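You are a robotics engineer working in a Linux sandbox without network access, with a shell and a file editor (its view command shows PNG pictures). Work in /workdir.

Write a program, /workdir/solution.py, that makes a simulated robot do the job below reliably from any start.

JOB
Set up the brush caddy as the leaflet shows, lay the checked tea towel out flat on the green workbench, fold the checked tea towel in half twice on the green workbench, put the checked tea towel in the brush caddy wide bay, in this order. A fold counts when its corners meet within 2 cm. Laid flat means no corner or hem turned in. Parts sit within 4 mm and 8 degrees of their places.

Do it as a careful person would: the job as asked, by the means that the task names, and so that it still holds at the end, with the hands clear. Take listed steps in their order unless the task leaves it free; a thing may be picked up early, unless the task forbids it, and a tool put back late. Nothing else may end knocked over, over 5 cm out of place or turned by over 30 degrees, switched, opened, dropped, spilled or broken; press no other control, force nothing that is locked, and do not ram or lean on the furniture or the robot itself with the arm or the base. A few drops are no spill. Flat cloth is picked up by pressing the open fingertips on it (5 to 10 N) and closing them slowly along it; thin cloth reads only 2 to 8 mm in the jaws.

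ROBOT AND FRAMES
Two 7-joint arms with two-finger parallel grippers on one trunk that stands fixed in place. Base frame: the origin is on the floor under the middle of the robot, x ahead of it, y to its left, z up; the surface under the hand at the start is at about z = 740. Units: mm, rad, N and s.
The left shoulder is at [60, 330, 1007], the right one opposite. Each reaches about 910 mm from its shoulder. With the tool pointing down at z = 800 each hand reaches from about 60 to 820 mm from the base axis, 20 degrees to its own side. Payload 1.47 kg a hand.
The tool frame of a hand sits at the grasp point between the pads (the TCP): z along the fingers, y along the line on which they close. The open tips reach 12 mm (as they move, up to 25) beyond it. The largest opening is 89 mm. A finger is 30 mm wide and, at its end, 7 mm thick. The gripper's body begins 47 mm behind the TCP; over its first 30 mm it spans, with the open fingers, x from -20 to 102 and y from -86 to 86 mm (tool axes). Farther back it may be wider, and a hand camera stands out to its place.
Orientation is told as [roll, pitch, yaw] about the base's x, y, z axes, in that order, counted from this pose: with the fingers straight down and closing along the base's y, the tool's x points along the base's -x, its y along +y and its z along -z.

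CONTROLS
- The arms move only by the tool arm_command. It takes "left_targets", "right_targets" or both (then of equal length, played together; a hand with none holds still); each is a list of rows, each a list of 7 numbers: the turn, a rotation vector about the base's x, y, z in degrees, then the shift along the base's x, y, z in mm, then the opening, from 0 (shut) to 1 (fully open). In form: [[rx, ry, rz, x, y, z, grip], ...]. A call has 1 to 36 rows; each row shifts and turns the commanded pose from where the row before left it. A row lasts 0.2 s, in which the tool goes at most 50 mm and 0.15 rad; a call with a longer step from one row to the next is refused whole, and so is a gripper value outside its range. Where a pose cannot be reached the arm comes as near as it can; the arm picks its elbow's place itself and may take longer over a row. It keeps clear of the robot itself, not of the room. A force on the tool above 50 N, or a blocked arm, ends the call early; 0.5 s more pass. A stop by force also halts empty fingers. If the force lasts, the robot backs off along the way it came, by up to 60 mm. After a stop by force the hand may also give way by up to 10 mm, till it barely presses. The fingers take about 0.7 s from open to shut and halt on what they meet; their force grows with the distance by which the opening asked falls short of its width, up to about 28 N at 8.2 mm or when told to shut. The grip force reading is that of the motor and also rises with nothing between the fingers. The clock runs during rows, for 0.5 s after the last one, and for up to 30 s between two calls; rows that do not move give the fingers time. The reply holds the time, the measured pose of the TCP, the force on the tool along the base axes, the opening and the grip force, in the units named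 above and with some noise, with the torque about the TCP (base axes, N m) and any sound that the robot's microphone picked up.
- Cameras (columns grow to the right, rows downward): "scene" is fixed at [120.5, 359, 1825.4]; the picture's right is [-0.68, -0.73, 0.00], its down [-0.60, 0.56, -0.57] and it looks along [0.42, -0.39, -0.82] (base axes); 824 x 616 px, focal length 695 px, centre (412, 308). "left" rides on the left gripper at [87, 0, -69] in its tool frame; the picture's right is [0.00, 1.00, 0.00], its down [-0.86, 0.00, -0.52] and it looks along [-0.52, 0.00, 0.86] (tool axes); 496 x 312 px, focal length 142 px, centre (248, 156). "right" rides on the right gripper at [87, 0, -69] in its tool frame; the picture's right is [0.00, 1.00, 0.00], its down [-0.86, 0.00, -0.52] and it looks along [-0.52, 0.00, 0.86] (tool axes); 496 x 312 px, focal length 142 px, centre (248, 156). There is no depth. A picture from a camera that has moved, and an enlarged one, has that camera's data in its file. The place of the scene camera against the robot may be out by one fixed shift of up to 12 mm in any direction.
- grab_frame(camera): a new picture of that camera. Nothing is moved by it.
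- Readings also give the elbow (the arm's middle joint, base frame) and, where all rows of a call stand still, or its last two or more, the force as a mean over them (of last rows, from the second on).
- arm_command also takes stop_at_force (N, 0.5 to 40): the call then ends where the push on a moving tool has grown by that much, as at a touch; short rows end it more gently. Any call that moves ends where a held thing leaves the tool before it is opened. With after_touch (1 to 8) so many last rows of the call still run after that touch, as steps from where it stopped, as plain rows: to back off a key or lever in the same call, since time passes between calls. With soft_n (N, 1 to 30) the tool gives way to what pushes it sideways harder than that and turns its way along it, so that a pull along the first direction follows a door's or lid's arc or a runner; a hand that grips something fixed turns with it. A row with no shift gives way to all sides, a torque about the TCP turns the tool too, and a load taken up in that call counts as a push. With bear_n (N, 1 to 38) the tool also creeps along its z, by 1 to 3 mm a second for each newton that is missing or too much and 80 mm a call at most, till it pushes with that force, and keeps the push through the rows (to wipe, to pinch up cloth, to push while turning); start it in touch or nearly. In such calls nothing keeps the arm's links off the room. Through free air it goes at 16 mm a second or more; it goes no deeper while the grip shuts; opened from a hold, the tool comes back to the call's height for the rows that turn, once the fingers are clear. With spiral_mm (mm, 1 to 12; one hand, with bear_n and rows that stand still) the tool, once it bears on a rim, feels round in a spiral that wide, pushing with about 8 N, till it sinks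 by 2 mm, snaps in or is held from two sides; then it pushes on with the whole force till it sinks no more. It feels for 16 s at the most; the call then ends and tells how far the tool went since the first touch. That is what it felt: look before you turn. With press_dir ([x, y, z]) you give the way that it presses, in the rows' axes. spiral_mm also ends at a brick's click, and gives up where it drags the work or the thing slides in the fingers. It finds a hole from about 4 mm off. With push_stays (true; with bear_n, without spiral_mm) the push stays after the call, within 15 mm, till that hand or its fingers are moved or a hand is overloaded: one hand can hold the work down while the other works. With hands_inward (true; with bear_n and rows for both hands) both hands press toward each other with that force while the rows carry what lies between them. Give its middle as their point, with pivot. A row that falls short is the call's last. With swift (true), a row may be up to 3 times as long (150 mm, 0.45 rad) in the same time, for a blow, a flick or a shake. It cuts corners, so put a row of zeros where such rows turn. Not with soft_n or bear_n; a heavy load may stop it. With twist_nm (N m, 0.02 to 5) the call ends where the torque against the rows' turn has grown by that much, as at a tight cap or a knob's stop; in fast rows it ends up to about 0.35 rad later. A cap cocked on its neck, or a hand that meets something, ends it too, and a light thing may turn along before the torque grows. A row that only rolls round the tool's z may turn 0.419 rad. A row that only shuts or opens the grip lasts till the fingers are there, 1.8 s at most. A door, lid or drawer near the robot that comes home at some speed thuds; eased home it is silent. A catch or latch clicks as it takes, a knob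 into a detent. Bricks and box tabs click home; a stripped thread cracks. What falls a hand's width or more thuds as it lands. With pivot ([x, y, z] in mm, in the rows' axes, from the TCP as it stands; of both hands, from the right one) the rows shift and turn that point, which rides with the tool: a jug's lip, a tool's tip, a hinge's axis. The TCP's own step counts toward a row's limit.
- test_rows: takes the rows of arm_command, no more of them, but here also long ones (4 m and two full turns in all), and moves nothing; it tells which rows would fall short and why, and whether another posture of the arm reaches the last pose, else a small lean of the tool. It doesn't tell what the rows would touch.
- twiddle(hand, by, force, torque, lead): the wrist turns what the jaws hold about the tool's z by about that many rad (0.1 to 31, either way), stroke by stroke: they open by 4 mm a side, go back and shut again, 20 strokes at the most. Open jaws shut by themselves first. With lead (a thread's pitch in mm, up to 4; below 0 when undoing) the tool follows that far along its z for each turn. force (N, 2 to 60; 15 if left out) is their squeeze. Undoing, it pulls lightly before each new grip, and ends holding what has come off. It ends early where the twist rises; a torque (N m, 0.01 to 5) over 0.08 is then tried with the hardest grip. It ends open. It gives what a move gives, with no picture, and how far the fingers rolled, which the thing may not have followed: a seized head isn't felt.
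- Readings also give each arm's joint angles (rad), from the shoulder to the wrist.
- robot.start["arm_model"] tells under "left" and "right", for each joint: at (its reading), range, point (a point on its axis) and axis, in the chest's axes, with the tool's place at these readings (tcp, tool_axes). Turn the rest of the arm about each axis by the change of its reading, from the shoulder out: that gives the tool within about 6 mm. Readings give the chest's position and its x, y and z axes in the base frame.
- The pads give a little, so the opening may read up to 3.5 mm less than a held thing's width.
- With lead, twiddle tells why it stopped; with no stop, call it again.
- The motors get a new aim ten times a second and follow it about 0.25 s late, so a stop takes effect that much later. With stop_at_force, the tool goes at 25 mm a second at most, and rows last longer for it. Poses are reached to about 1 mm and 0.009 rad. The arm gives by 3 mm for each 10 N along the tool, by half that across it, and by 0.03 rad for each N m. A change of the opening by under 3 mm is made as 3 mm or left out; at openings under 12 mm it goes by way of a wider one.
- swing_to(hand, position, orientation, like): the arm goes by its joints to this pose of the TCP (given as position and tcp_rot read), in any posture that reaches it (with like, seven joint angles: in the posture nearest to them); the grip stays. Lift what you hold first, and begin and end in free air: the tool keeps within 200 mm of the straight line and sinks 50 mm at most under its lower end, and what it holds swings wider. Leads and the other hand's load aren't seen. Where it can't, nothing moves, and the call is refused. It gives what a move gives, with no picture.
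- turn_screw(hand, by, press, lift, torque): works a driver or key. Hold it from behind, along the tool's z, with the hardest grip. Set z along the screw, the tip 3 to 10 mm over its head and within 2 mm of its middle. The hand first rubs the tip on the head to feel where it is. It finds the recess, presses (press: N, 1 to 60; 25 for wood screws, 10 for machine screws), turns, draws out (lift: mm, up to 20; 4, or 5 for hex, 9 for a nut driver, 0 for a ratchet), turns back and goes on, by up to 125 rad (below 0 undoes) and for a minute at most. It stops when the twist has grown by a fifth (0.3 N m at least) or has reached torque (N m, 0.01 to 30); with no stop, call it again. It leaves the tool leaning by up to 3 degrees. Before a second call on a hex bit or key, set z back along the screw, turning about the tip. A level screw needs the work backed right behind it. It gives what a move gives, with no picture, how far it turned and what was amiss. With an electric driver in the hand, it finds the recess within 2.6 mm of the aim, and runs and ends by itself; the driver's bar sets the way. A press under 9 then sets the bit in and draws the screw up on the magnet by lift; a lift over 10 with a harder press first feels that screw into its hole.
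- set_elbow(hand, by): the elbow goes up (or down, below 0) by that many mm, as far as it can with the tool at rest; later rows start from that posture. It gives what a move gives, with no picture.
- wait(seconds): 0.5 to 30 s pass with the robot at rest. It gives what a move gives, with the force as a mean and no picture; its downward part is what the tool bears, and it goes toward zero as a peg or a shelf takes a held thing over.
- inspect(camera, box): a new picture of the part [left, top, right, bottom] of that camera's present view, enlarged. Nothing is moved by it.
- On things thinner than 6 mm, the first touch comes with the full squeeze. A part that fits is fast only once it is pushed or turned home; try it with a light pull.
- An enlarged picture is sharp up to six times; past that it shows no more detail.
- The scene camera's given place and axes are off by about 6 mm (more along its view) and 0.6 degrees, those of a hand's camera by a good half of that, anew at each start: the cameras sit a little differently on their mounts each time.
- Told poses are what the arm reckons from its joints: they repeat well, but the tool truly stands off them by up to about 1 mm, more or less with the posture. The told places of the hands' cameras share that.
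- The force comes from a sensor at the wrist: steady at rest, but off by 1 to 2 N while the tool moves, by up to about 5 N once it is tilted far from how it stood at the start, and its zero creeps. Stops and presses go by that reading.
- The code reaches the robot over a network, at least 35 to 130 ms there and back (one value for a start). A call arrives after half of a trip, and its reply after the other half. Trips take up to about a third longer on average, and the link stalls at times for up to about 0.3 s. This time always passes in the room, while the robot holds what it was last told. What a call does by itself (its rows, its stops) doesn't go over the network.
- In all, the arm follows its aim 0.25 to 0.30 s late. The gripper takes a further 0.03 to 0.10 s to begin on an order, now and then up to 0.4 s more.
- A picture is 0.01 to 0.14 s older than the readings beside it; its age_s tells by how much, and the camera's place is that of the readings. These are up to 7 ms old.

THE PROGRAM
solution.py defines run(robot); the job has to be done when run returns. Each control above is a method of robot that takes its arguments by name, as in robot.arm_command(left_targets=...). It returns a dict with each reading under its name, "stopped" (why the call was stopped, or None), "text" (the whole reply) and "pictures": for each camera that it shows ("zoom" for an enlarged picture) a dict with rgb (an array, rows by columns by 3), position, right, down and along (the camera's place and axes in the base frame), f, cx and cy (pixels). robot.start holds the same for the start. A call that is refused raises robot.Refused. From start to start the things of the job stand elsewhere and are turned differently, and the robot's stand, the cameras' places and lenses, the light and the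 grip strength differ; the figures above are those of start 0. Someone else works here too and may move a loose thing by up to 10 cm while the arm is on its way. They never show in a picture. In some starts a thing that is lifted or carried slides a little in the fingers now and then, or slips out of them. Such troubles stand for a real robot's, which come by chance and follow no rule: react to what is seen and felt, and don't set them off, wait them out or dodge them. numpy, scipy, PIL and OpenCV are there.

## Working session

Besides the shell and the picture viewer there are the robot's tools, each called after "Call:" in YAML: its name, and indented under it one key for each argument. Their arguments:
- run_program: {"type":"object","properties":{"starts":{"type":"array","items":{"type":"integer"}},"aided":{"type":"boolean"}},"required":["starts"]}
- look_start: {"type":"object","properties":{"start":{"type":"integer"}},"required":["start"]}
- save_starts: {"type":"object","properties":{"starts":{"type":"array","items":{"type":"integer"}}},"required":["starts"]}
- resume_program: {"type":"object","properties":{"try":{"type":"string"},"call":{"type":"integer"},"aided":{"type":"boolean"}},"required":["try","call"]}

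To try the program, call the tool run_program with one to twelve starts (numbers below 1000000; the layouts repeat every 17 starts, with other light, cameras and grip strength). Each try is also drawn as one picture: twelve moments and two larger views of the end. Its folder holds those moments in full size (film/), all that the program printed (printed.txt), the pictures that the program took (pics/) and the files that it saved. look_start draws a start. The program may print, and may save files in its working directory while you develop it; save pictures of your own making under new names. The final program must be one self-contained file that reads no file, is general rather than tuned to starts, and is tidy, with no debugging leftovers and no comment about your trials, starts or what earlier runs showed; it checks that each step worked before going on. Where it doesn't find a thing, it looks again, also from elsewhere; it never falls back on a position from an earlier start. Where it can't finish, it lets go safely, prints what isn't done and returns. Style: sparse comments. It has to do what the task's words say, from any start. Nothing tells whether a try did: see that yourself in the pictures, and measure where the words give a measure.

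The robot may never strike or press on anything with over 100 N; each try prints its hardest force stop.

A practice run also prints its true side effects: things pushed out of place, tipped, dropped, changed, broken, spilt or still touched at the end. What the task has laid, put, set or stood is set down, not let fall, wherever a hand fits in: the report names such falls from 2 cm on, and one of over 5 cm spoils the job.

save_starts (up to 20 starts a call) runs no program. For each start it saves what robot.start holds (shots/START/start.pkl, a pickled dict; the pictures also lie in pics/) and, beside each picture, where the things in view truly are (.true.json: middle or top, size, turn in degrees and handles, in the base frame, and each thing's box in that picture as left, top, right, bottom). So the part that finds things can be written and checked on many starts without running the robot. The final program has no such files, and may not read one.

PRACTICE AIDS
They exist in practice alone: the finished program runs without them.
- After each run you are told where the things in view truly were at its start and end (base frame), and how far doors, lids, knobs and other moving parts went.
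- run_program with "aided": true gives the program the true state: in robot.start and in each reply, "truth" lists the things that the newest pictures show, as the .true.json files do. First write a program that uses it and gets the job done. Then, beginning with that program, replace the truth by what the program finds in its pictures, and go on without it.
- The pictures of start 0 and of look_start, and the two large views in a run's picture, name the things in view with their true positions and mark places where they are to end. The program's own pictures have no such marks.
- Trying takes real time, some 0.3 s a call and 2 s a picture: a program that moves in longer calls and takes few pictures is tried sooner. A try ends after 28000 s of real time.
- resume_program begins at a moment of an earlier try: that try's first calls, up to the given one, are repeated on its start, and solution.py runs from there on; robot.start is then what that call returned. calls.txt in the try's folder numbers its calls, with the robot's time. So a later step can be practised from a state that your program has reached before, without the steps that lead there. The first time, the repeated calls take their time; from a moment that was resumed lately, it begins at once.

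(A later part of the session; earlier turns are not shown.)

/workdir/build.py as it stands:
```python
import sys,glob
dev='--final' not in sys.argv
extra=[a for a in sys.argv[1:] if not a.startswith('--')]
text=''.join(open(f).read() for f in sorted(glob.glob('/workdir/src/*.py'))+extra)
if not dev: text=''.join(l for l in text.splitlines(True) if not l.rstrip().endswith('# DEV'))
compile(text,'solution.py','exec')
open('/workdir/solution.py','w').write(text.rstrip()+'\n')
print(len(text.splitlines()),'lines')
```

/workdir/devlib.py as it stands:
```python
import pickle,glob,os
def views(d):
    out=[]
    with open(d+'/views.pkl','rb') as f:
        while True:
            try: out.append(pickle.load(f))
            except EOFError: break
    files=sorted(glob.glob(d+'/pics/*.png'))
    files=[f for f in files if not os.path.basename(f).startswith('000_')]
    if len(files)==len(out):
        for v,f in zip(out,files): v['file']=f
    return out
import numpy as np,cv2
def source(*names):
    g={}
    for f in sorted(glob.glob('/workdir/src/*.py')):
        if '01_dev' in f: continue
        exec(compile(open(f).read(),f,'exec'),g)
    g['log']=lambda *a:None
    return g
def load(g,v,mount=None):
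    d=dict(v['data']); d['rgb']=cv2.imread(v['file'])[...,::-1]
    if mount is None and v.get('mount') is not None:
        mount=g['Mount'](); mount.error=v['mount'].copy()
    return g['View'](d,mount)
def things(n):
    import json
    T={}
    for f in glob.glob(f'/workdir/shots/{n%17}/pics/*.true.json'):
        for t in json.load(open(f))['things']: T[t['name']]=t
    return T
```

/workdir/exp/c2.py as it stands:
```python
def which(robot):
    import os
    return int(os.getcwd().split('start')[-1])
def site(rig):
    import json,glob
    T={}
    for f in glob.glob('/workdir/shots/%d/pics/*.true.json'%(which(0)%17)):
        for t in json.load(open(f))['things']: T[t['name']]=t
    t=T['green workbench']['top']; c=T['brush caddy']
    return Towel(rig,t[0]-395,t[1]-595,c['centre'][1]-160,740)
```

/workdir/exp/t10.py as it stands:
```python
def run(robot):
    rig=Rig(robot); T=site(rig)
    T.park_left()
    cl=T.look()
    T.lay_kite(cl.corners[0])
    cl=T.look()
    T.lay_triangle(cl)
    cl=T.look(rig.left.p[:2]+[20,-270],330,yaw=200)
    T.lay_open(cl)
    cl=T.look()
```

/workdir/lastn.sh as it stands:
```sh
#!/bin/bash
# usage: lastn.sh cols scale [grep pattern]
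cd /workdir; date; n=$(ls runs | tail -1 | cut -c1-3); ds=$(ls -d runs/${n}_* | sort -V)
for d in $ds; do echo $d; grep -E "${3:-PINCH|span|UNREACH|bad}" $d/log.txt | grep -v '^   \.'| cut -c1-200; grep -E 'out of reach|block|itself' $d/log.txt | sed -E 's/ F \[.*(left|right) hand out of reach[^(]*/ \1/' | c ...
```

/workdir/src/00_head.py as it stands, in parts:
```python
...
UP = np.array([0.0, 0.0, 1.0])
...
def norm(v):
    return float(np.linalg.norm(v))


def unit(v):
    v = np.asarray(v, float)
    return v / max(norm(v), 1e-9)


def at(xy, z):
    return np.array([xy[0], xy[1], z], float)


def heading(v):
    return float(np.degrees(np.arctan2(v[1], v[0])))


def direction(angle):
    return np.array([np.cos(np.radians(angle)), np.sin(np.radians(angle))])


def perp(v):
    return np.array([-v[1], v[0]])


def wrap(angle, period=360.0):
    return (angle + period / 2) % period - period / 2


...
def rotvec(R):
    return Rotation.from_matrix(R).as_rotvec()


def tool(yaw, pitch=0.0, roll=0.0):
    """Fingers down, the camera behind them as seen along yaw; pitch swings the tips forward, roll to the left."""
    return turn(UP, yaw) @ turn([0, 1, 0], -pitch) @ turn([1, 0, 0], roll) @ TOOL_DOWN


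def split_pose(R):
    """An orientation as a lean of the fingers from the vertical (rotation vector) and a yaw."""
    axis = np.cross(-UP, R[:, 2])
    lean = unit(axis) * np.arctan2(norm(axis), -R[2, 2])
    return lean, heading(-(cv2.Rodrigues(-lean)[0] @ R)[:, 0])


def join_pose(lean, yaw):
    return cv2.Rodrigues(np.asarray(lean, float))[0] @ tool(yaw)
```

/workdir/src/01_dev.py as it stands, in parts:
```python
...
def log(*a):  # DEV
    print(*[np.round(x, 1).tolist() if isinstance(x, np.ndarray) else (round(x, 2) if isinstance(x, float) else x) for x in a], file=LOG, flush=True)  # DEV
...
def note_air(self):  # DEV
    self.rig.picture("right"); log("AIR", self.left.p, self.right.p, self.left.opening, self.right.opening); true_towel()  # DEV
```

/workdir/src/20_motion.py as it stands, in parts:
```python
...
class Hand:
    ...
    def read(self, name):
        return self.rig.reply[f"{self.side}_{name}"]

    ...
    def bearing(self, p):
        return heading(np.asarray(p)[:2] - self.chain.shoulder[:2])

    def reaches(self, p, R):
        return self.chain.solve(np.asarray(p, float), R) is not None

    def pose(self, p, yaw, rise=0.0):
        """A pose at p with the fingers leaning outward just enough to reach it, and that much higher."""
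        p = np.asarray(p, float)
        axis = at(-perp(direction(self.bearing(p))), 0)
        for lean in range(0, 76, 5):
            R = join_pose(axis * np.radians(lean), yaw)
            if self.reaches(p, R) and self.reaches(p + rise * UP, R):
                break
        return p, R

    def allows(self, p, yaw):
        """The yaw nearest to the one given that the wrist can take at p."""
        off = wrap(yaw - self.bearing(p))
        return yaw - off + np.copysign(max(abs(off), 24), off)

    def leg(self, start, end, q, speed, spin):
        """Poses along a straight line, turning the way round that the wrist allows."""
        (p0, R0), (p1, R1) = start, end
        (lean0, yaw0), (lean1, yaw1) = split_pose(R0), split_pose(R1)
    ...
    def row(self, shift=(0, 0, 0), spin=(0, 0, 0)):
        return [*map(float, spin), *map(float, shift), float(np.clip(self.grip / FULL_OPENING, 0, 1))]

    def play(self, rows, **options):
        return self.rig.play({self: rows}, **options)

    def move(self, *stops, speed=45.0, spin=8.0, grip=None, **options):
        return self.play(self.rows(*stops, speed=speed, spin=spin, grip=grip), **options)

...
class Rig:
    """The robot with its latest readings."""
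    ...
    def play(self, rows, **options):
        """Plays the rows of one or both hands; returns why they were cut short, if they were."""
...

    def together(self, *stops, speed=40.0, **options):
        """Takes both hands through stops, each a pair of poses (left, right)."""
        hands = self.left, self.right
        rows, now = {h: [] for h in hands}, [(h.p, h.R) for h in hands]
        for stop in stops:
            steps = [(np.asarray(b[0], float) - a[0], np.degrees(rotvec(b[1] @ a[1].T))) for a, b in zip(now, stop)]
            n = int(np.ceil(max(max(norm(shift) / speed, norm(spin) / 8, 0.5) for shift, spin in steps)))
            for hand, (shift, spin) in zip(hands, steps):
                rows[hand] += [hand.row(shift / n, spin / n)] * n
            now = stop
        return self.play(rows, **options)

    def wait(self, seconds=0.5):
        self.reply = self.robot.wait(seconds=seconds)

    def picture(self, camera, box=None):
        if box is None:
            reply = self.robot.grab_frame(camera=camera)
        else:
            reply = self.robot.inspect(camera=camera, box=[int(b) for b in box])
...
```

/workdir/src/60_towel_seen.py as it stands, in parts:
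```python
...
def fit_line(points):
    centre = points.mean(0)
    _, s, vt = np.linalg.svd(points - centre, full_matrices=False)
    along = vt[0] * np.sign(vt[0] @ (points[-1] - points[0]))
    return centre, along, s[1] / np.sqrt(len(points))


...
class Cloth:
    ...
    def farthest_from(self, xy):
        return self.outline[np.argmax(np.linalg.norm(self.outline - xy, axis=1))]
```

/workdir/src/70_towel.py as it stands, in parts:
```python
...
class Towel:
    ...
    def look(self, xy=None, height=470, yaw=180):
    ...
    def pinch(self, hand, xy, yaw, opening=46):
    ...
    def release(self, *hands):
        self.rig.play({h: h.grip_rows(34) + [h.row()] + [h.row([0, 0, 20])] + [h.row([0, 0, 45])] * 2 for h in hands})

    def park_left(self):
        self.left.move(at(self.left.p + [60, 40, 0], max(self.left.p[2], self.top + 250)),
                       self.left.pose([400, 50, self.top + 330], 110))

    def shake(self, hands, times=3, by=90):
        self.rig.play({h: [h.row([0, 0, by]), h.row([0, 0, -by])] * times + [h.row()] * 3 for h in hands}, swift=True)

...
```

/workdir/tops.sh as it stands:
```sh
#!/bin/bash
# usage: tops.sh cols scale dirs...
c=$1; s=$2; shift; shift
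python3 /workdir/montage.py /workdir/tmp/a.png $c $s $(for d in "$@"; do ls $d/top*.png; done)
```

View /workdir/tmp/a.png

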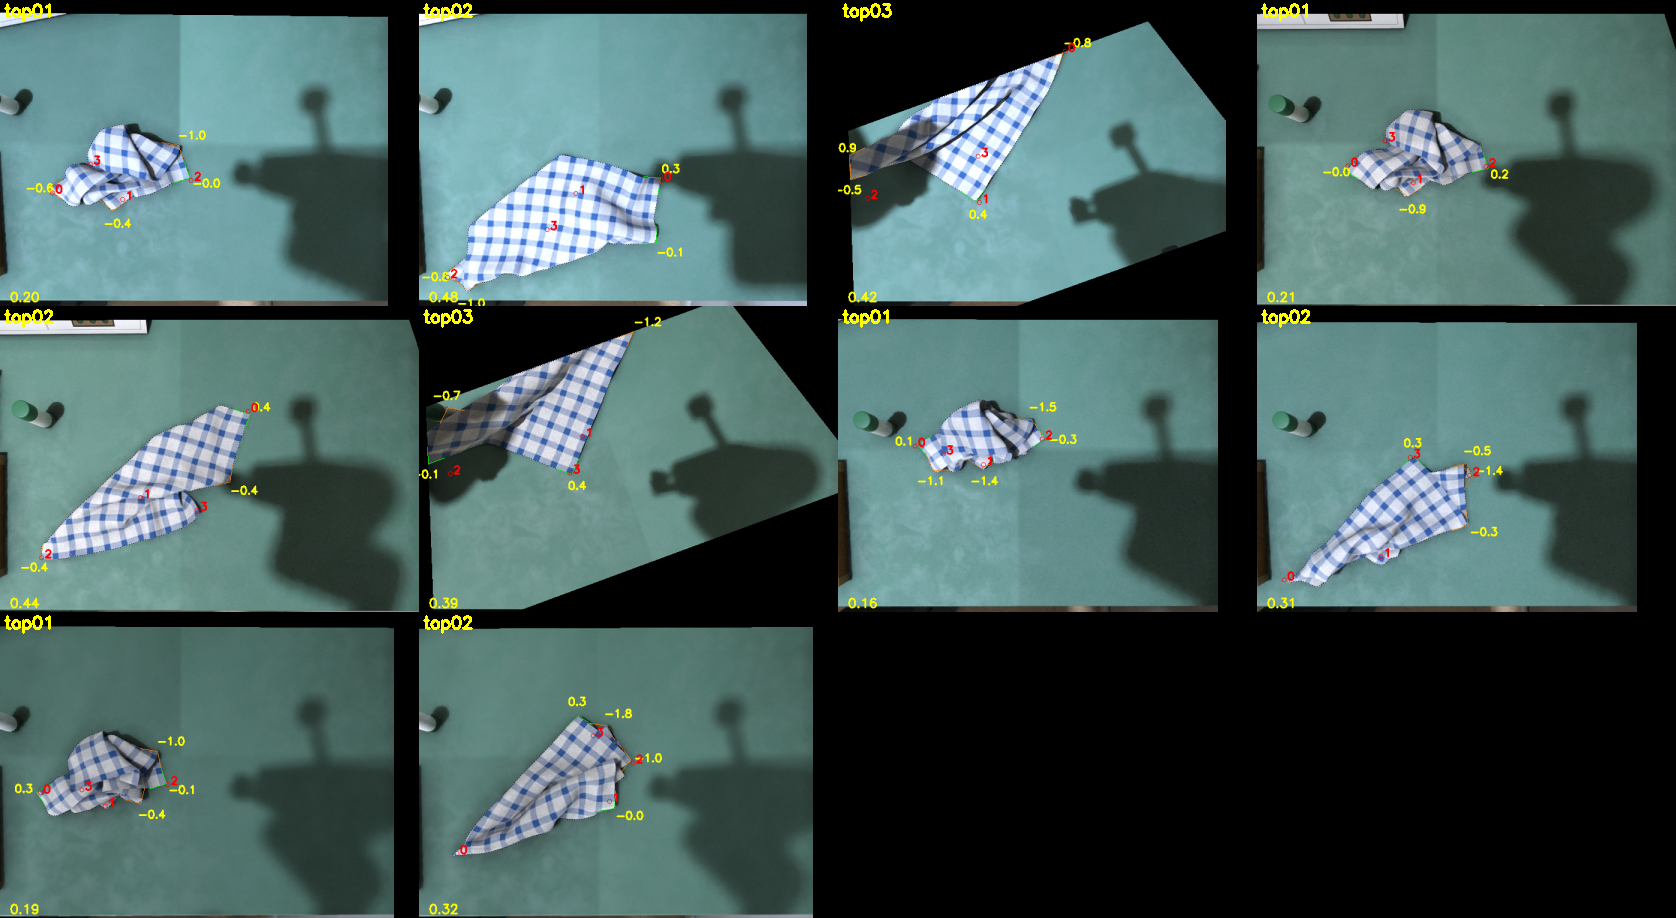

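```bash
cd /workdir; python3 - <<'E'
import devlib,numpy as np
print(list(devlib.things(0)))
for n in range(17):
    T=devlib.things(n)
    t=T['green workbench']['top']; c=T['brush caddy']; b=[v for k,v in T.items() if 'brush board' in k or 'rack' in k or 'board' in k]; l=[v for k,v in T.items() if 'leaflet' in k]; w=T.get('checked tea towel')
    f=t[0]-395; side=c['centre'][1]-160
    print(n,'front %.0f wall %.0f side %.0f'%(f,t[1]-595,side),'caddy',c['centre'][:2],'board',b and b[0]['centre'][:2],'leaf',l and l[0]['centre'][:2],'far-left %.0f near-left %.0f near-right %.0f'%(np.hypot(f+310-60,side-45-330),np.hypot(f+35-60,side-45-330),np.hypot(f+35-60,side-310-330)))
print(w)
E
```

```text
['brush caddy', 'caddy handle', 'red tube', 'red stencil brush', 'paste stick', 'yellow tube', 'yellow stencil brush', 'blue tube', 'blue stencil brush', 'checked tea towel', 'green workbench', 'brush caddy wide bay', 'brush board', 'small yellow t-shirt']
0 front 253 wall -893 side -220 caddy [373.0, -60.0] board [579.0, -50.0] leaf [] far-left 779 near-left 637 near-right 890
1 front 203 wall -943 side -215 caddy [334.0, -55.0] board [533.0, -108.0] leaf [] far-left 744 near-left 616 near-right 873
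2 front 203 wall -943 side -244 caddy [332.0, -84.0] board [533.0, -76.0] leaf [734.0, -432.0] far-left 767 near-left 644 near-right 902
3 front 203 wall -943 side -274 caddy [335.0, -114.0] board [533.0, -86.0] leaf [] far-left 791 near-left 673 near-right 931
4 front 253 wall -843 side -204 caddy [385.0, -44.0] board [592.0, 3.0] leaf [] far-left 767 near-left 622 near-right 874
5 front 253 wall -1043 side -381 caddy [374.0, -221.0] board [582.0, -222.0] leaf [825.0, -377.0] far-left 908 near-left 790 near-right 1046
6 front 203 wall -943 side -283 caddy [344.0, -123.0] board [544.0, -133.0] leaf [] far-left 799 near-left 682 near-right 940
7 front 253 wall -893 side -261 caddy [371.0, -101.0] board [583.0, -41.0] leaf [] far-left 811 near-left 676 near-right 929
8 front 253 wall -893 side -242 caddy [382.0, -82.0] board [583.0, -58.0] leaf [] far-left 796 near-left 658 near-right 911
9 front 203 wall -943 side -239 caddy [355.0, -79.0] board [536.0, -74.0] leaf [] far-left 763 near-left 639 near-right 897
10 front 203 wall -993 side -312 caddy [330.0, -152.0] board [533.0, -158.0] leaf [] far-left 823 near-left 710 near-right 968
11 front 253 wall -893 side -269 caddy [396.0, -109.0] board [586.0, -51.0] leaf [] far-left 817 near-left 683 near-right 937
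12 front 203 wall -843 side -140 caddy [326.0, 20.0] board [525.0, -22.0] leaf [] far-left 686 near-left 545 near-right 800
13 front 303 wall -943 side -286 caddy [430.0, -126.0] board [633.0, -108.0] leaf [] far-left 862 near-left 717 near-right 967
14 front 303 wall -993 side -366 caddy [431.0, -206.0] board [642.0, -146.0] leaf [] far-left 925 near-left 791 near-right 1044
15 front 203 wall -993 side -267 caddy [335.0, -107.0] board [] leaf [754.0, -270.0] far-left 786 near-left 666 near-right 924
16 front 203 wall -943 side -281 caddy [341.0, -121.0] board [534.0, -90.0] leaf [] far-left 797 near-left 680 near-right 938
{'name': 'checked tea towel', 'centre': [431.0, -452.0, 764.0], 'corners': [[370.0, -361.0, 751.0], [416.0, -550.0, 741.0], [472.0, -537.0, 741.0], [402.0, -338.0, 741.0]], 'top_z': 799.0, 'own_corners': [[402.0, -338.0, 741.0], [380.0, -446.0, 741.0], [416.0, -550.0, 741.0], [407.0, -407.0, 778.0]], 'lies_open': 0.19, 'box': [0, 86, 39, 142]}
```

```bash
cd /workdir; python3 - <<'E'
import re
s=open('src/20_motion.py').read()
old=s[s.index("    def together(self"):s.index("    def wait(self")]
new='''    def together(self, *stops, speed=40.0, **options):
        """Takes both hands through stops, each a pair (left, right) of (point, yaw); they lean as their reach needs."""
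        hands = self.left, self.right
        rows, poses = {h: [] for h in hands}, [(h.p, h.R) for h in hands]
        now = [(p, split_pose(R)[1]) for p, R in poses]
        for stop in stops:
            pieces = int(np.ceil(max(norm(b[0] - a[0]) for a, b in zip(now, stop)) / (3 * speed) + 1e-6))
            for s in np.arange(1, pieces + 1) / pieces:
                goals = [h.pose(a[0] + s * (b[0] - a[0]), a[1] + s * wrap(b[1] - a[1])) for h, a, b in zip(hands, now, stop)]
                steps = [(b[0] - a[0], np.degrees(rotvec(b[1] @ a[1].T))) for a, b in zip(poses, goals)]
                n = int(np.ceil(max(max(norm(shift) / speed, norm(spin) / 8, 0.5) for shift, spin in steps)))
                for hand, (shift, spin) in zip(hands, steps):
                    rows[hand] += [hand.row(shift / n, spin / n)] * n
                poses = goals
            now = stop
        stopped = self.play(rows, **options)
        return not stopped and all(norm(h.p - pose[0]) < 15 for h, pose in zip(hands, poses))

'''
s=s.replace(old,new)
old=s[s.index("    def pose(self"):s.index("    def allows(self")]
new='''    def pose(self, p, yaw, rise=0.0):
        """A pose at p with the fingers leaning outward just enough to reach it, and that much higher."""
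        p = np.asarray(p, float)
        axis = at(-perp(direction(self.bearing(p))), 0)
        for lean in range(0, 71, 3):
            R = join_pose(axis * np.radians(lean), yaw)
            if self.reaches(p, R) and self.reaches(p + rise * UP, R):
                break
        return p, R

    def farthest(self, y, z, yaw):
        """The largest x that the hand reaches at y and z."""
        x = 760.0
        while x > 300 and not self.reaches(*self.pose([x, y, z], yaw)):
            x -= 20
        return x

'''
s=s.replace(old,new)
open('src/20_motion.py','w').write(s)

s=open('src/70_towel.py').read()
old=s[s.index("    def shake(self"):]
new='''    def shake(self, hands, times=3, by=110):
        for h in hands:
            rows = [h.row([0, 0, by]), h.row([0, 0, -by])] * times + [h.row()] * 3
        self.rig.play({h: rows for h in hands}, swift=True)

    def stretch(self, span, x, z, yaws):
        """Lifts what both hands hold and draws it taut along y; returns the span."""
        left, right, y = self.left, self.right, self.home[1]
        apart = unit(at(right.p - left.p, 0))
        lift = [(h.p + [0, 0, 110] + s * 12 * apart, split_pose(h.R)[1]) for h, s in ((left, 1), (right, -1))]
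        self.rig.together(lift, ((at((x, y), z), yaws[0]), (at((x, y - span + 40), z), yaws[1])))
        self.rig.play({h: h.rows(h.pose(h.p, yaw, 100)) for h, yaw in zip((left, right), yaws)})
        right.shift([0, -100, 0], speed=20, stop_at_force=3)
        right.shift([0, 8, 0])
        log("SPAN", norm(left.p - right.p))  # DEV
        return norm(left.p - right.p)

    def lay_kite(self, corner):
        hand = self.right
        yaw = hand.allows(corner.tip, heading(-corner.inward))
        if not self.pinch(hand, corner.tip + 21 * corner.inward, yaw):
            return False
        way = direction(115)
        end = self.home + [15, -10]
        hand.move(at(hand.p, self.top + 200), hand.pose(at(end - 470 * way, self.top + 440), 115, 100))
        self.shake([hand])
        hand.move(hand.pose(at(end - 380 * way, self.top + 395), 115), (at(end - 30 * way, self.low + 25), tool(115)),
                  at(end, self.low + 4), speed=35)
        self.release(hand)
        return True

    def lay_triangle(self, cloth):
        left, right = self.left, self.right
        tip = cloth.outline[np.argmax(cloth.outline @ direction(115))]
        inward = unit(cloth.plan.xy[cloth.mask & (np.linalg.norm(cloth.plan.xy - tip, axis=-1) < 45)].mean(0) - tip)
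        tail = cloth.farthest_from(tip)
        i = np.argmin(np.linalg.norm(cloth.outline - tail, axis=1))
        p, along, _ = fit_line(cloth.outline[(i + np.arange(60, 90)) % len(cloth.outline)])
        p = p + 14 * perp(along)
        log("KITE", tip, tail, norm(tail - tip), p)  # DEV
        self.pinch(right, p, right.allows(p, heading(tip - p)))
        self.pinch(left, tip + 21 * inward, float(np.clip(heading(-inward) % 360, 100, 135)))
        span = self.stretch(350, self.home[0] + 50, self.top + 310, (95, 90))
        self.shake([left, right])
        note_air(self)  # DEV
        start, stops = left.p[:2], []
        for x, angle, heights in ((20, -80, (270, 250)), (70, -58, (150, 100)), (90, -48, (110, 40))):
            a, flat = start + [x, 0], np.sqrt(span ** 2 - (heights[0] - heights[1]) ** 2) - 4
            stops.append(((at(a, self.top + heights[0]), 180 + angle),
                          (at(a + flat * direction(angle), self.top + heights[1]), 180 + angle)))
        self.rig.together(*stops, speed=30)
        self.release(right)

    def lay_open(self, cloth):
        left, right = self.left, self.right
        a = left.p[:2]
        near = [c for c in cloth.corners if 150 < norm(c.tip - a) < 320]
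        corner = max(near, key=lambda c: c.score - c.tip[0] / 200)
        p = corner.tip + 21 * corner.inward
        self.pinch(right, p, heading(-corner.inward))
        span = self.stretch(265, self.home[0] + 120, self.top + 330, (110, 250))
        self.shake([left, right])
        note_air(self)  # DEV
        x, y = self.home
        room = min(left.farthest(y, self.top + 320, 110) - x, 320)
        log("ROOM", room)  # DEV

        def pair(ahead, height, yaw):
            return (at((x + ahead, y), self.top + height), 180 - yaw), (at((x + ahead, y - span), self.top + height), 180 + yaw)

        self.rig.together(pair(room, 320, 70))
        self.rig.together(pair(room * 0.85, 280, 70), pair(30, 60, 55), pair(0, 30, 50), speed=30)
        self.release(left, right)
        self.park_left()


'''
s=s.replace(old,new)
open('src/70_towel.py','w').write(s)
open('exp/t10.py','w').write('''def run(robot):
    rig=Rig(robot); T=site(rig)
    T.park_left()
    cl=T.look()
    T.lay_kite(min([c for c in cl.corners if c.score>-0.6],key=lambda c:c.tip[1]))
    cl=T.look()
    T.lay_triangle(cl)
    cl=T.look(rig.left.p[:2]+[20,-270],330,yaw=200)
    T.lay_open(cl)
    cl=T.look()
''')
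E
python3 build.py exp/c2.py exp/t10.py
```

```text
672 lines
```

Call:
run_program:
  starts: [0,1,3,5,10,12,13,14]
  aided: true

```text
start 0: the program ran to its end; ended at 116 s after 62 calls; force stops 1, the hardest at 50 N; side effects: none; picture: runs/018_start0/film.png
truly, at the start (base frame, mm): brush caddy middle [373.0, -60.0, 760.0], turned -93.0 degrees; caddy handle middle [628.0, -101.0, 791.0], turned -89.0 degrees; red tube middle [538.0, 24.0, 783.0], turned -89.0 degrees; red stencil brush middle [593.0, -25.0, 811.0], turned -89.0 degrees; paste stick middle [549.0, -78.0, 787.0], turned -89.0 degrees; yellow tube middle [539.0, -26.0, 783.0], turned -89.0 degrees; yellow stencil brush middle [591.0, 75.0, 811.0], turned -89.0 degrees; paste stick middle [573.0, -131.0, 787.0], turned -131.0 degrees; blue tube middle [695.0, 72.0, 754.0], turned -91.0 degrees; blue stencil brush middle [592.0, 25.0, 811.0], turned -89.0 degrees; paste stick middle [555.0, -242.0, 752.0], turned -175.0 degrees; checked tea towel middle [547.0, -355.0, 762.0], its own corners [[506.0, -242.0, 741.0], [490.0, -346.0, 741.0], [536.0, -460.0, 741.0], [560.0, -295.0, 748.0]], 20% lying open; green workbench top [648.0, -298.0, 740.0], turned -90.0 degrees; brush caddy wide bay top [376.0, -5.0, 748.0], turned -93.0 degrees; brush board middle [579.0, -50.0, 758.0], turned -89.0 degrees; small yellow t-shirt middle [519.0, 437.0, 772.0], its own corners (two of the hem, then the upper outer ends) [[428.0, 407.0, 746.0], [515.0, 399.0, 742.0], [593.0, 366.0, 743.0], [487.0, 532.0, 741.0]], the middle of its top edge [608.0, 483.0, 747.0], 23% lying open
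truly, at the end (base frame, mm): brush caddy middle [373.0, -60.0, 760.0], turned -93.0 degrees; caddy handle middle [628.0, -101.0, 791.0], turned -89.0 degrees; red tube middle [538.0, 24.0, 783.0], turned -89.0 degrees; red stencil brush middle [593.0, -25.0, 811.0], turned -89.0 degrees; paste stick middle [549.0, -78.0, 787.0], turned -89.0 degrees; yellow tube middle [539.0, -26.0, 783.0], turned -89.0 degrees; yellow stencil brush middle [591.0, 75.0, 811.0], turned -89.0 degrees; paste stick middle [573.0, -131.0, 787.0], turned -131.0 degrees; blue tube middle [695.0, 72.0, 754.0], turned -91.0 degrees; blue stencil brush middle [592.0, 25.0, 811.0], turned -89.0 degrees; paste stick middle [555.0, -242.0, 752.0], turned -175.0 degrees; checked tea towel middle [441.0, -390.0, 746.0], its own corners [[599.0, -530.0, 741.0], [558.0, -268.0, 766.0], [285.0, -259.0, 741.0], [332.0, -538.0, 741.0]], 85% lying open; green workbench top [648.0, -298.0, 740.0], turned -90.0 degrees; brush caddy wide bay top [376.0, -5.0, 748.0], turned -93.0 degrees; brush board middle [579.0, -50.0, 758.0], turned -89.0 degrees

start 1: the program crashed; ended at 77 s after 41 calls; force stops 0; side effects: tea towel is still touched; picture: runs/018_start1/film.png
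truly, at the start (base frame, mm): brush caddy middle [334.0, -55.0, 760.0], turned -93.0 degrees; caddy handle middle [581.0, -160.0, 791.0], turned -90.0 degrees; red tube middle [493.0, -33.0, 783.0], turned -90.0 degrees; red stencil brush middle [547.0, -83.0, 811.0], turned -90.0 degrees; paste stick middle [503.0, -136.0, 787.0], turned -90.0 degrees; yellow tube middle [493.0, -83.0, 783.0], turned -90.0 degrees; yellow stencil brush middle [547.0, 17.0, 811.0], turned -90.0 degrees; paste stick middle [547.0, -209.0, 787.0], turned -32.0 degrees; blue tube middle [627.0, 70.0, 754.0], turned -51.0 degrees; blue stencil brush middle [547.0, -33.0, 811.0], turned -90.0 degrees; paste stick middle [527.0, -301.0, 752.0], turned -179.0 degrees; checked tea towel middle [369.0, -456.0, 766.0], its own corners [[366.0, -346.0, 741.0], [330.0, -458.0, 742.0], [370.0, -567.0, 741.0], [374.0, -387.0, 781.0]], 18% lying open; green workbench top [598.0, -348.0, 740.0], turned -90.0 degrees; brush caddy wide bay top [337.0, 0.0, 748.0], turned -93.0 degrees; small yellow t-shirt middle [469.0, 387.0, 772.0], its own corners (two of the hem, then the upper outer ends) [[378.0, 357.0, 746.0], [465.0, 349.0, 742.0], [543.0, 316.0, 743.0], [437.0, 482.0, 741.0]], the middle of its top edge [558.0, 433.0, 747.0], 23% lying open; brush board middle [533.0, -108.0, 758.0], turned -90.0 degrees
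truly, at the end (base frame, mm): brush caddy middle [334.0, -55.0, 760.0], turned -93.0 degrees; caddy handle middle [581.0, -160.0, 791.0], turned -90.0 degrees; red tube middle [493.0, -33.0, 783.0], turned -90.0 degrees; red stencil brush middle [547.0, -83.0, 811.0], turned -90.0 degrees; paste stick middle [503.0, -136.0, 787.0], turned -90.0 degrees; yellow tube middle [493.0, -83.0, 783.0], turned -90.0 degrees; yellow stencil brush middle [547.0, 17.0, 811.0], turned -90.0 degrees; paste stick middle [547.0, -209.0, 787.0], turned -32.0 degrees; blue tube middle [627.0, 70.0, 754.0], turned -51.0 degrees; blue stencil brush middle [547.0, -33.0, 811.0], turned -90.0 degrees; paste stick middle [527.0, -301.0, 752.0], turned -179.0 degrees; checked tea towel middle [549.0, -411.0, 764.0], its own corners [[707.0, -559.0, 748.0], [457.0, -479.0, 756.0], [419.0, -256.0, 845.0], [470.0, -444.0, 741.0]], 35% lying open; green workbench top [598.0, -348.0, 740.0], turned -90.0 degrees; brush caddy wide bay top [337.0, 0.0, 748.0], turned -93.0 degrees; brush board middle [533.0, -108.0, 758.0], turned -90.0 degrees; caddy leaflet middle [786.0, -314.0, 873.0], turned -92.0 degrees
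Traceback (most recent call last):
  File "solution.py", line 671, in run
    T.lay_open(cl)
    ~~~~~~~~~~^^^^
  File "solution.py", line 634, in lay_open
    corner = max(near, key=lambda c: c.score - c.tip[0] / 200)
ValueError: max() iterable argument is empty

start 3: the program crashed; ended at 77 s after 41 calls; force stops 0; side effects: tea towel is still touched; picture: runs/018_start3/film.png
truly, at the start (base frame, mm): brush caddy middle [335.0, -114.0, 760.0], turned -89.0 degrees; caddy handle middle [578.0, -140.0, 791.0], turned -93.0 degrees; red tube middle [496.0, -10.0, 783.0], turned -93.0 degrees; red stencil brush middle [548.0, -62.0, 811.0], turned -93.0 degrees; paste stick middle [597.0, 36.0, 787.0], turned 62.0 degrees; yellow tube middle [494.0, -60.0, 783.0], turned -93.0 degrees; yellow stencil brush middle [552.0, 38.0, 811.0], turned -93.0 degrees; paste stick middle [533.0, -120.0, 787.0], turned 26.0 degrees; blue tube middle [533.0, -229.0, 783.0], turned 145.0 degrees; blue stencil brush middle [550.0, -12.0, 811.0], turned -93.0 degrees; paste stick middle [473.0, -302.0, 781.0], turned 68.0 degrees; checked tea towel middle [395.0, -482.0, 762.0], its own corners [[369.0, -366.0, 741.0], [351.0, -477.0, 741.0], [389.0, -580.0, 741.0], [406.0, -409.0, 747.0]], 18% lying open; green workbench top [598.0, -348.0, 740.0], turned -90.0 degrees; brush caddy wide bay top [334.0, -59.0, 748.0], turned -89.0 degrees; brush board middle [533.0, -86.0, 758.0], turned -93.0 degrees; small yellow t-shirt middle [469.0, 387.0, 772.0], its own corners (two of the hem, then the upper outer ends) [[378.0, 357.0, 746.0], [465.0, 349.0, 742.0], [543.0, 316.0, 743.0], [437.0, 482.0, 741.0]], the middle of its top edge [558.0, 433.0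, 747.0], 23% lying open
truly, at the end (base frame, mm): brush caddy middle [335.0, -114.0, 760.0], turned -89.0 degrees; caddy handle middle [578.0, -140.0, 791.0], turned -93.0 degrees; red tube middle [496.0, -10.0, 783.0], turned -93.0 degrees; red stencil brush middle [548.0, -62.0, 811.0], turned -93.0 degrees; paste stick middle [597.0, 36.0, 787.0], turned 62.0 degrees; yellow tube middle [494.0, -60.0, 783.0], turned -93.0 degrees; yellow stencil brush middle [552.0, 38.0, 811.0], turned -93.0 degrees; paste stick middle [533.0, -120.0, 787.0], turned 26.0 degrees; blue tube middle [533.0, -229.0, 783.0], turned 145.0 degrees; blue stencil brush middle [550.0, -12.0, 811.0], turned -93.0 degrees; paste stick middle [473.0, -302.0, 781.0], turned 68.0 degrees; checked tea towel middle [516.0, -453.0, 763.0], its own corners [[671.0, -609.0, 748.0], [418.0, -494.0, 753.0], [411.0, -310.0, 829.0], [469.0, -440.0, 741.0]], 39% lying open; green workbench top [598.0, -348.0, 740.0], turned -90.0 degrees; brush caddy wide bay top [334.0, -59.0, 748.0], turned -89.0 degrees; brush board middle [533.0, -86.0, 758.0], turned -93.0 degrees; caddy leaflet middle [761.0, -262.0, 873.0], turned -80.0 degrees
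Traceback (most recent call last):
  File "solution.py", line 671, in run
    T.lay_open(cl)
    ~~~~~~~~~~^^^^
  File "solution.py", line 634, in lay_open
    corner = max(near, key=lambda c: c.score - c.tip[0] / 200)
ValueError: max() iterable argument is empty

start 5: the program crashed; ended at 81 s after 41 calls; force stops 0; side effects: tea towel is still touched; picture: runs/018_start5/film.png
truly, at the start (base frame, mm): brush caddy middle [374.0, -221.0, 760.0], turned -86.0 degrees; caddy handle middle [631.0, -273.0, 791.0], turned -89.0 degrees; red tube middle [646.0, -4.0, 754.0], turned 152.0 degrees; red stencil brush middle [596.0, -197.0, 811.0], turned -89.0 degrees; paste stick middle [552.0, -250.0, 787.0], turned -89.0 degrees; yellow tube middle [542.0, -197.0, 783.0], turned -89.0 degrees; yellow stencil brush middle [595.0, -97.0, 811.0], turned -89.0 degrees; paste stick middle [598.0, -298.0, 787.0], turned 150.0 degrees; blue tube middle [541.0, -97.0, 783.0], turned -89.0 degrees; blue stencil brush middle [595.0, -147.0, 811.0], turned -89.0 degrees; paste stick middle [576.0, -416.0, 781.0], turned 14.0 degrees; checked tea towel middle [465.0, -587.0, 763.0], its own corners [[423.0, -468.0, 741.0], [415.0, -575.0, 741.0], [473.0, -690.0, 741.0], [453.0, -535.0, 774.0]], 19% lying open; green workbench top [648.0, -448.0, 740.0], turned -90.0 degrees; brush caddy wide bay top [371.0, -167.0, 748.0], turned -86.0 degrees; brush board middle [582.0, -222.0, 758.0], turned -89.0 degrees; caddy leaflet middle [825.0, -377.0, 873.0], turned -98.0 degrees
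truly, at the end (base frame, mm): brush caddy middle [374.0, -221.0, 760.0], turned -86.0 degrees; caddy handle middle [631.0, -273.0, 791.0], turned -89.0 degrees; red tube middle [646.0, -4.0, 754.0], turned 152.0 degrees; red stencil brush middle [596.0, -197.0, 811.0], turned -89.0 degrees; paste stick middle [552.0, -250.0, 787.0], turned -89.0 degrees; yellow tube middle [542.0, -197.0, 783.0], turned -89.0 degrees; yellow stencil brush middle [595.0, -97.0, 811.0], turned -89.0 degrees; paste stick middle [598.0, -298.0, 787.0], turned 150.0 degrees; blue tube middle [541.0, -97.0, 783.0], turned -89.0 degrees; blue stencil brush middle [595.0, -147.0, 811.0], turned -89.0 degrees; paste stick middle [576.0, -416.0, 781.0], turned 14.0 degrees; checked tea towel middle [524.0, -554.0, 770.0], its own corners [[664.0, -714.0, 755.0], [418.0, -575.0, 753.0], [420.0, -425.0, 829.0], [500.0, -532.0, 741.0]], 37% lying open; green workbench top [648.0, -448.0, 740.0], turned -90.0 degrees; brush caddy wide bay top [371.0, -167.0, 748.0], turned -86.0 degrees; brush board middle [582.0, -222.0, 758.0], turned -89.0 degrees; caddy leaflet middle [825.0, -377.0, 873.0], turned -98.0 degrees
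Traceback (most recent call last):
  File "solution.py", line 671, in run
    T.lay_open(cl)
    ~~~~~~~~~~^^^^
  File "solution.py", line 634, in lay_open
    corner = max(near, key=lambda c: c.score - c.tip[0] / 200)
ValueError: max() iterable argument is empty

start 10: the program ran to its end; ended at 119 s after 60 calls; force stops 0; side effects: none; picture: runs/018_start10/film.png
truly, at the start (base frame, mm): brush caddy middle [330.0, -152.0, 760.0], turned -88.0 degrees; caddy handle middle [581.0, -210.0, 791.0], turned -90.0 degrees; red tube middle [540.0, -183.0, 783.0], turned -33.0 degrees; red stencil brush middle [547.0, -133.0, 811.0], turned -90.0 degrees; paste stick middle [586.0, -17.0, 787.0], turned 156.0 degrees; yellow tube middle [652.0, -35.0, 754.0], turned 95.0 degrees; yellow stencil brush middle [547.0, -33.0, 811.0], turned -90.0 degrees; paste stick middle [503.0, -238.0, 787.0], turned -90.0 degrees; blue tube middle [493.0, -33.0, 783.0], turned -90.0 degrees; blue stencil brush middle [547.0, -83.0, 811.0], turned -90.0 degrees; paste stick middle [517.0, -416.0, 781.0], turned 28.0 degrees; checked tea towel middle [475.0, -541.0, 763.0], its own corners [[434.0, -424.0, 741.0], [423.0, -546.0, 741.0], [454.0, -649.0, 743.0], [475.0, -495.0, 777.0]], 21% lying open; green workbench top [598.0, -398.0, 740.0], turned -90.0 degrees; brush caddy wide bay top [327.0, -97.0, 748.0], turned -88.0 degrees; brush board middle [533.0, -158.0, 758.0], turned -90.0 degrees; small yellow t-shirt middle [469.0, 337.0, 772.0], its own corners (two of the hem, then the upper outer ends) [[378.0, 307.0, 746.0], [465.0, 299.0, 742.0], [543.0, 266.0, 743.0], [437.0, 432.0, 741.0]], the middle of its top edge [558.0, 383.0, 747.0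], 23% lying open
truly, at the end (base frame, mm): brush caddy middle [330.0, -152.0, 760.0], turned -88.0 degrees; caddy handle middle [581.0, -210.0, 791.0], turned -90.0 degrees; red tube middle [540.0, -183.0, 783.0], turned -33.0 degrees; red stencil brush middle [547.0, -133.0, 811.0], turned -90.0 degrees; paste stick middle [586.0, -17.0, 787.0], turned 156.0 degrees; yellow tube middle [652.0, -35.0, 754.0], turned 95.0 degrees; yellow stencil brush middle [547.0, -33.0, 811.0], turned -90.0 degrees; paste stick middle [503.0, -238.0, 787.0], turned -90.0 degrees; blue tube middle [493.0, -33.0, 783.0], turned -90.0 degrees; blue stencil brush middle [547.0, -83.0, 811.0], turned -90.0 degrees; paste stick middle [481.0, -416.0, 753.0], turned 88.0 degrees; checked tea towel middle [415.0, -494.0, 749.0], its own corners [[561.0, -629.0, 741.0], [491.0, -361.0, 741.0], [279.0, -351.0, 742.0], [268.0, -632.0, 741.0]], 75% lying open; green workbench top [598.0, -398.0, 740.0], turned -90.0 degrees; brush caddy wide bay top [327.0, -97.0, 748.0], turned -88.0 degrees; brush board middle [533.0, -158.0, 758.0], turned -90.0 degrees

start 12: the program crashed; ended at 90 s after 41 calls; force stops 0; side effects: tea towel is still touched; picture: runs/018_start12/film.png
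truly, at the start (base frame, mm): brush caddy middle [326.0, 20.0, 760.0], turned -90.0 degrees; caddy handle middle [574.0, -73.0, 791.0], turned -89.0 degrees; red tube middle [522.0, -38.0, 783.0], turned 165.0 degrees; red stencil brush middle [539.0, 3.0, 811.0], turned -89.0 degrees; paste stick middle [516.0, -97.0, 787.0], turned 75.0 degrees; yellow tube middle [577.0, 118.0, 783.0], turned 94.0 degrees; yellow stencil brush middle [538.0, 103.0, 811.0], turned -89.0 degrees; paste stick middle [539.0, -162.0, 787.0], turned 27.0 degrees; blue tube middle [514.0, 183.0, 754.0], turned 177.0 degrees; blue stencil brush middle [538.0, 53.0, 811.0], turned -89.0 degrees; paste stick middle [450.0, -208.0, 781.0], turned -74.0 degrees; checked tea towel middle [430.0, -387.0, 764.0], its own corners [[405.0, -275.0, 741.0], [386.0, -383.0, 741.0], [425.0, -487.0, 741.0], [416.0, -331.0, 779.0]], 18% lying open; green workbench top [598.0, -248.0, 740.0], turned -90.0 degrees; brush caddy wide bay top [326.0, 75.0, 748.0], turned -90.0 degrees; small yellow t-shirt middle [469.0, 487.0, 772.0], its own corners (two of the hem, then the upper outer ends) [[378.0, 457.0, 746.0], [465.0, 448.0, 742.0], [544.0, 416.0, 743.0], [437.0, 582.0, 741.0]], the middle of its top edge [558.0, 533.0, 747.0], 23% lying open; brush board middle [525.0, -22.0, 758.0], turned -89.0 degrees
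truly, at the end (base frame, mm): brush caddy middle [326.0, 20.0, 760.0], turned -90.0 degrees; caddy handle middle [574.0, -73.0, 791.0], turned -89.0 degrees; red tube middle [522.0, -38.0, 783.0], turned 165.0 degrees; red stencil brush middle [539.0, 3.0, 811.0], turned -89.0 degrees; paste stick middle [516.0, -97.0, 787.0], turned 75.0 degrees; yellow tube middle [577.0, 118.0, 783.0], turned 94.0 degrees; yellow stencil brush middle [538.0, 103.0, 811.0], turned -89.0 degrees; paste stick middle [539.0, -162.0, 787.0], turned 27.0 degrees; blue tube middle [514.0, 183.0, 754.0], turned 177.0 degrees; blue stencil brush middle [538.0, 53.0, 811.0], turned -89.0 degrees; paste stick middle [450.0, -208.0, 781.0], turned -74.0 degrees; checked tea towel middle [543.0, -337.0, 763.0], its own corners [[696.0, -494.0, 741.0], [478.0, -393.0, 743.0], [420.0, -179.0, 844.0], [450.0, -357.0, 741.0]], 40% lying open; green workbench top [598.0, -248.0, 740.0], turned -90.0 degrees; brush caddy wide bay top [326.0, 75.0, 748.0], turned -90.0 degrees; brush board middle [525.0, -22.0, 758.0], turned -89.0 degrees; caddy leaflet middle [786.0, -226.0, 873.0], turned -90.0 degrees
Traceback (most recent call last):
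  File "solution.py", line 671, in run
    T.lay_open(cl)
    ~~~~~~~~~~^^^^
  File "solution.py", line 634, in lay_open
    corner = max(near, key=lambda c: c.score - c.tip[0] / 200)
ValueError: max() iterable argument is empty

start 13: the program ran to its end; ended at 119 s after 60 calls; force stops 0; side effects: none; picture: runs/018_start13/film.png
truly, at the start (base frame, mm): brush caddy middle [430.0, -126.0, 760.0], turned 87.0 degrees; caddy handle middle [681.0, -160.0, 791.0], turned -90.0 degrees; red tube middle [593.0, -33.0, 783.0], turned -90.0 degrees; red stencil brush middle [647.0, -83.0, 811.0], turned -90.0 degrees; paste stick middle [576.0, -111.0, 787.0], turned -172.0 degrees; yellow tube middle [647.0, -231.0, 783.0], turned -91.0 degrees; yellow stencil brush middle [647.0, 17.0, 811.0], turned -90.0 degrees; paste stick middle [581.0, -224.0, 787.0], turned 119.0 degrees; blue tube middle [593.0, 17.0, 783.0], turned -90.0 degrees; blue stencil brush middle [647.0, -33.0, 811.0], turned -90.0 degrees; paste stick middle [603.0, -383.0, 781.0], turned 27.0 degrees; checked tea towel middle [566.0, -444.0, 762.0], its own corners [[559.0, -327.0, 741.0], [524.0, -436.0, 741.0], [550.0, -545.0, 741.0], [552.0, -392.0, 774.0]], 18% lying open; green workbench top [698.0, -348.0, 740.0], turned -90.0 degrees; brush caddy wide bay top [427.0, -181.0, 748.0], turned 87.0 degrees; brush board middle [633.0, -108.0, 758.0], turned -90.0 degrees; small yellow t-shirt middle [569.0, 387.0, 772.0], its own corners (two of the hem, then the upper outer ends) [[478.0, 357.0, 746.0], [565.0, 349.0, 742.0], [643.0, 316.0, 743.0], [537.0, 482.0, 741.0]], the middle of its top edge [658.0, 433.0, 747.0], 23% lying open
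truly, at the end (base frame, mm): brush caddy middle [430.0, -126.0, 760.0], turned 87.0 degrees; caddy handle middle [681.0, -160.0, 791.0], turned -90.0 degrees; red tube middle [593.0, -33.0, 783.0], turned -90.0 degrees; red stencil brush middle [647.0, -83.0, 811.0], turned -90.0 degrees; paste stick middle [576.0, -111.0, 787.0], turned -172.0 degrees; yellow tube middle [647.0, -231.0, 783.0], turned -91.0 degrees; yellow stencil brush middle [647.0, 17.0, 811.0], turned -90.0 degrees; paste stick middle [581.0, -224.0, 787.0], turned 119.0 degrees; blue tube middle [593.0, 17.0, 783.0], turned -90.0 degrees; blue stencil brush middle [647.0, -33.0, 811.0], turned -90.0 degrees; paste stick middle [565.0, -379.0, 753.0], turned 95.0 degrees; checked tea towel middle [444.0, -466.0, 747.0], its own corners [[602.0, -589.0, 746.0], [320.0, -628.0, 751.0], [333.0, -329.0, 755.0], [545.0, -299.0, 741.0]], 80% lying open; green workbench top [698.0, -348.0, 740.0], turned -90.0 degrees; brush caddy wide bay top [427.0, -181.0, 748.0], turned 87.0 degrees; brush board middle [633.0, -108.0, 758.0], turned -90.0 degrees

start 14: the program ran to its end; ended at 129 s after 60 calls; force stops 0; side effects: none; picture: runs/018_start14/film.png
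truly, at the start (base frame, mm): brush caddy middle [431.0, -206.0, 760.0], turned -87.0 degrees; caddy handle middle [689.0, -199.0, 791.0], turned -91.0 degrees; red tube middle [603.0, -70.0, 783.0], turned -91.0 degrees; red stencil brush middle [656.0, -121.0, 811.0], turned -91.0 degrees; paste stick middle [651.0, -292.0, 787.0], turned -180.0 degrees; yellow tube middle [602.0, -120.0, 783.0], turned -91.0 degrees; yellow stencil brush middle [658.0, -21.0, 811.0], turned -91.0 degrees; paste stick middle [610.0, -225.0, 787.0], turned -91.0 degrees; blue tube middle [604.0, -20.0, 783.0], turned -91.0 degrees; blue stencil brush middle [657.0, -71.0, 811.0], turned -91.0 degrees; paste stick middle [610.0, -337.0, 752.0], turned -175.0 degrees; checked tea towel middle [594.0, -505.0, 760.0], its own corners [[564.0, -395.0, 741.0], [547.0, -505.0, 741.0], [591.0, -603.0, 741.0], [581.0, -440.0, 764.0]], 19% lying open; green workbench top [698.0, -398.0, 740.0], turned -90.0 degrees; brush caddy wide bay top [428.0, -151.0, 748.0], turned -87.0 degrees; small yellow t-shirt middle [569.0, 337.0, 772.0], its own corners (two of the hem, then the upper outer ends) [[478.0, 307.0, 746.0], [565.0, 299.0, 742.0], [643.0, 266.0, 743.0], [537.0, 432.0, 741.0]], the middle of its top edge [658.0, 383.0, 747.0], 23% lying open; brush board middle [642.0, -146.0, 758.0], turned -91.0 degrees
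truly, at the end (base frame, mm): brush caddy middle [431.0, -206.0, 760.0], turned -87.0 degrees; caddy handle middle [689.0, -199.0, 791.0], turned -91.0 degrees; red tube middle [603.0, -70.0, 783.0], turned -91.0 degrees; red stencil brush middle [656.0, -121.0, 811.0], turned -91.0 degrees; paste stick middle [651.0, -292.0, 787.0], turned -180.0 degrees; yellow tube middle [602.0, -120.0, 783.0], turned -91.0 degrees; yellow stencil brush middle [658.0, -21.0, 811.0], turned -91.0 degrees; paste stick middle [610.0, -225.0, 787.0], turned -91.0 degrees; blue tube middle [604.0, -20.0, 783.0], turned -91.0 degrees; blue stencil brush middle [657.0, -71.0, 811.0], turned -91.0 degrees; paste stick middle [610.0, -337.0, 752.0], turned -175.0 degrees; checked tea towel middle [486.0, -710.0, 754.0], its own corners [[477.0, -686.0, 741.0], [540.0, -725.0, 776.0], [313.0, -743.0, 750.0], [587.0, -688.0, 754.0]], 26% lying open; green workbench top [698.0, -398.0, 740.0], turned -90.0 degrees; brush caddy wide bay top [428.0, -151.0, 748.0], turned -87.0 degrees; brush board middle [642.0, -146.0, 758.0], turned -91.0 degrees; small yellow t-shirt middle [569.0, 337.0, 772.0], its own corners (two of the hem, then the upper outer ends) [[478.0, 307.0, 746.0], [565.0, 299.0, 742.0], [643.0, 266.0, 743.0], [537.0, 432.0, 741.0]], the middle of its top edge [658.0, 383.0, 747.0], 23% lying open
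```

```bash
cd /workdir; ./lastn.sh 8 0.38 'SPAN|ROOM|KITE|Error'
```

```text
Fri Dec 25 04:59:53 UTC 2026
runs/018_start0
KITE [299.9, -262.7] [438.5, -657.6] 418.52 [463.7, -597.4]
SPAN 393.51
SPAN 240.12
ROOM 320
   . 104.8 rt415 l 24 [302.6, -272.0, 785.4] y127 right(row 20: the arm would meet the other arm; short by 2.0 mm and 0.07 rad)
   . 104.8 rt415 r 24 [303.4, -508.5, 785.1] y-127 right(row 20: the arm would meet the other arm; short by 2.0 mm and 0.07 rad)
   . 107.6 rt421 l 5 [303.6, -269.4, 847.7] y127 right(row 4: the arm would meet the robot's body; short by 39.0 mm and 0.0 rad)
   . 107.6 rt421 r 5 [304.4, -509.6, 810.6] y-127 right(row 4: the arm would meet the robot's body; short by 39.0 mm and 0.0 rad)
runs/018_start1
KITE [295.1, -250.7] [517.2, -596.6] 411.07 [486.6, -530.4]
SPAN 369.11
runs/018_start3
KITE [296.9, -326.6] [473.0, -653.7] 371.51 [462.0, -580.2]
SPAN 356.36
runs/018_start5
KITE [292.8, -418.5] [416.1, -796.6] 397.73 [416.2, -721.5]
SPAN 353.54
runs/018_start10
KITE [295.8, -353.7] [413.5, -738.7] 402.6 [433.4, -671.8]
SPAN 365.04
SPAN 251.23
ROOM 320
   . 114.8 rt469 l 12 [303.2, -349.7, 908.4] y130 left(row 1: the arm is stretched; short by 11.0 mm and 0.0 rad)
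runs/018_start12
KITE [293.1, -183.4] [551.4, -516.9] 421.88 [540.3, -454.7]
SPAN 384.51
runs/018_start13
KITE [348.9, -332.5] [460.4, -713.6] 397.09 [481.1, -644.5]
SPAN 367.45
SPAN 273.12
ROOM 320
   . 113.9 rt430 l 5 [336.8, -334.4, 846.5] y130 left(row 5: the arm is stretched; short by 34.0 mm and 0.0 rad)
   . 113.9 rt430 r 5 [336.9, -609.7, 880.2] y-130 left(row 5: the arm is stretched; short by 34.0 mm and 0.0 rad)
   . 115.1 rt432 l 12 [354.7, -320.1, 889.5] y130 left(row 2: the arm is stretched; short by 30.0 mm and 0.0 rad)
runs/018_start14
KITE [339.9, -421.3] [592.0, -754.0] 417.36 [577.0, -691.5]
SPAN 454.8
SPAN 314.84
ROOM 222.0
   . 50.0 rt132 l 15 [357.7, -371.0, 903.8] y116 left(row 11: the arm would meet the other arm; short by 30.0 mm and 0.035 rad)
   . 56.9 rt174 l 12 [363.4, -381.3, 975.0] y116 left(row 3: the arm would meet the other arm; short by 6.0 mm and 0.0 rad)
   . 56.9 rt174 r 12 [569.5, -680.3, 872.2] y131 left(row 3: the arm would meet the other arm; short by 6.0 mm and 0.0 rad)
   . 65.8 rt210 l 9 [364.3, -380.9, 990.8] y95 left(row 1: the arm would meet the other arm; short by 93.0 mm and 0.0 rad)
```

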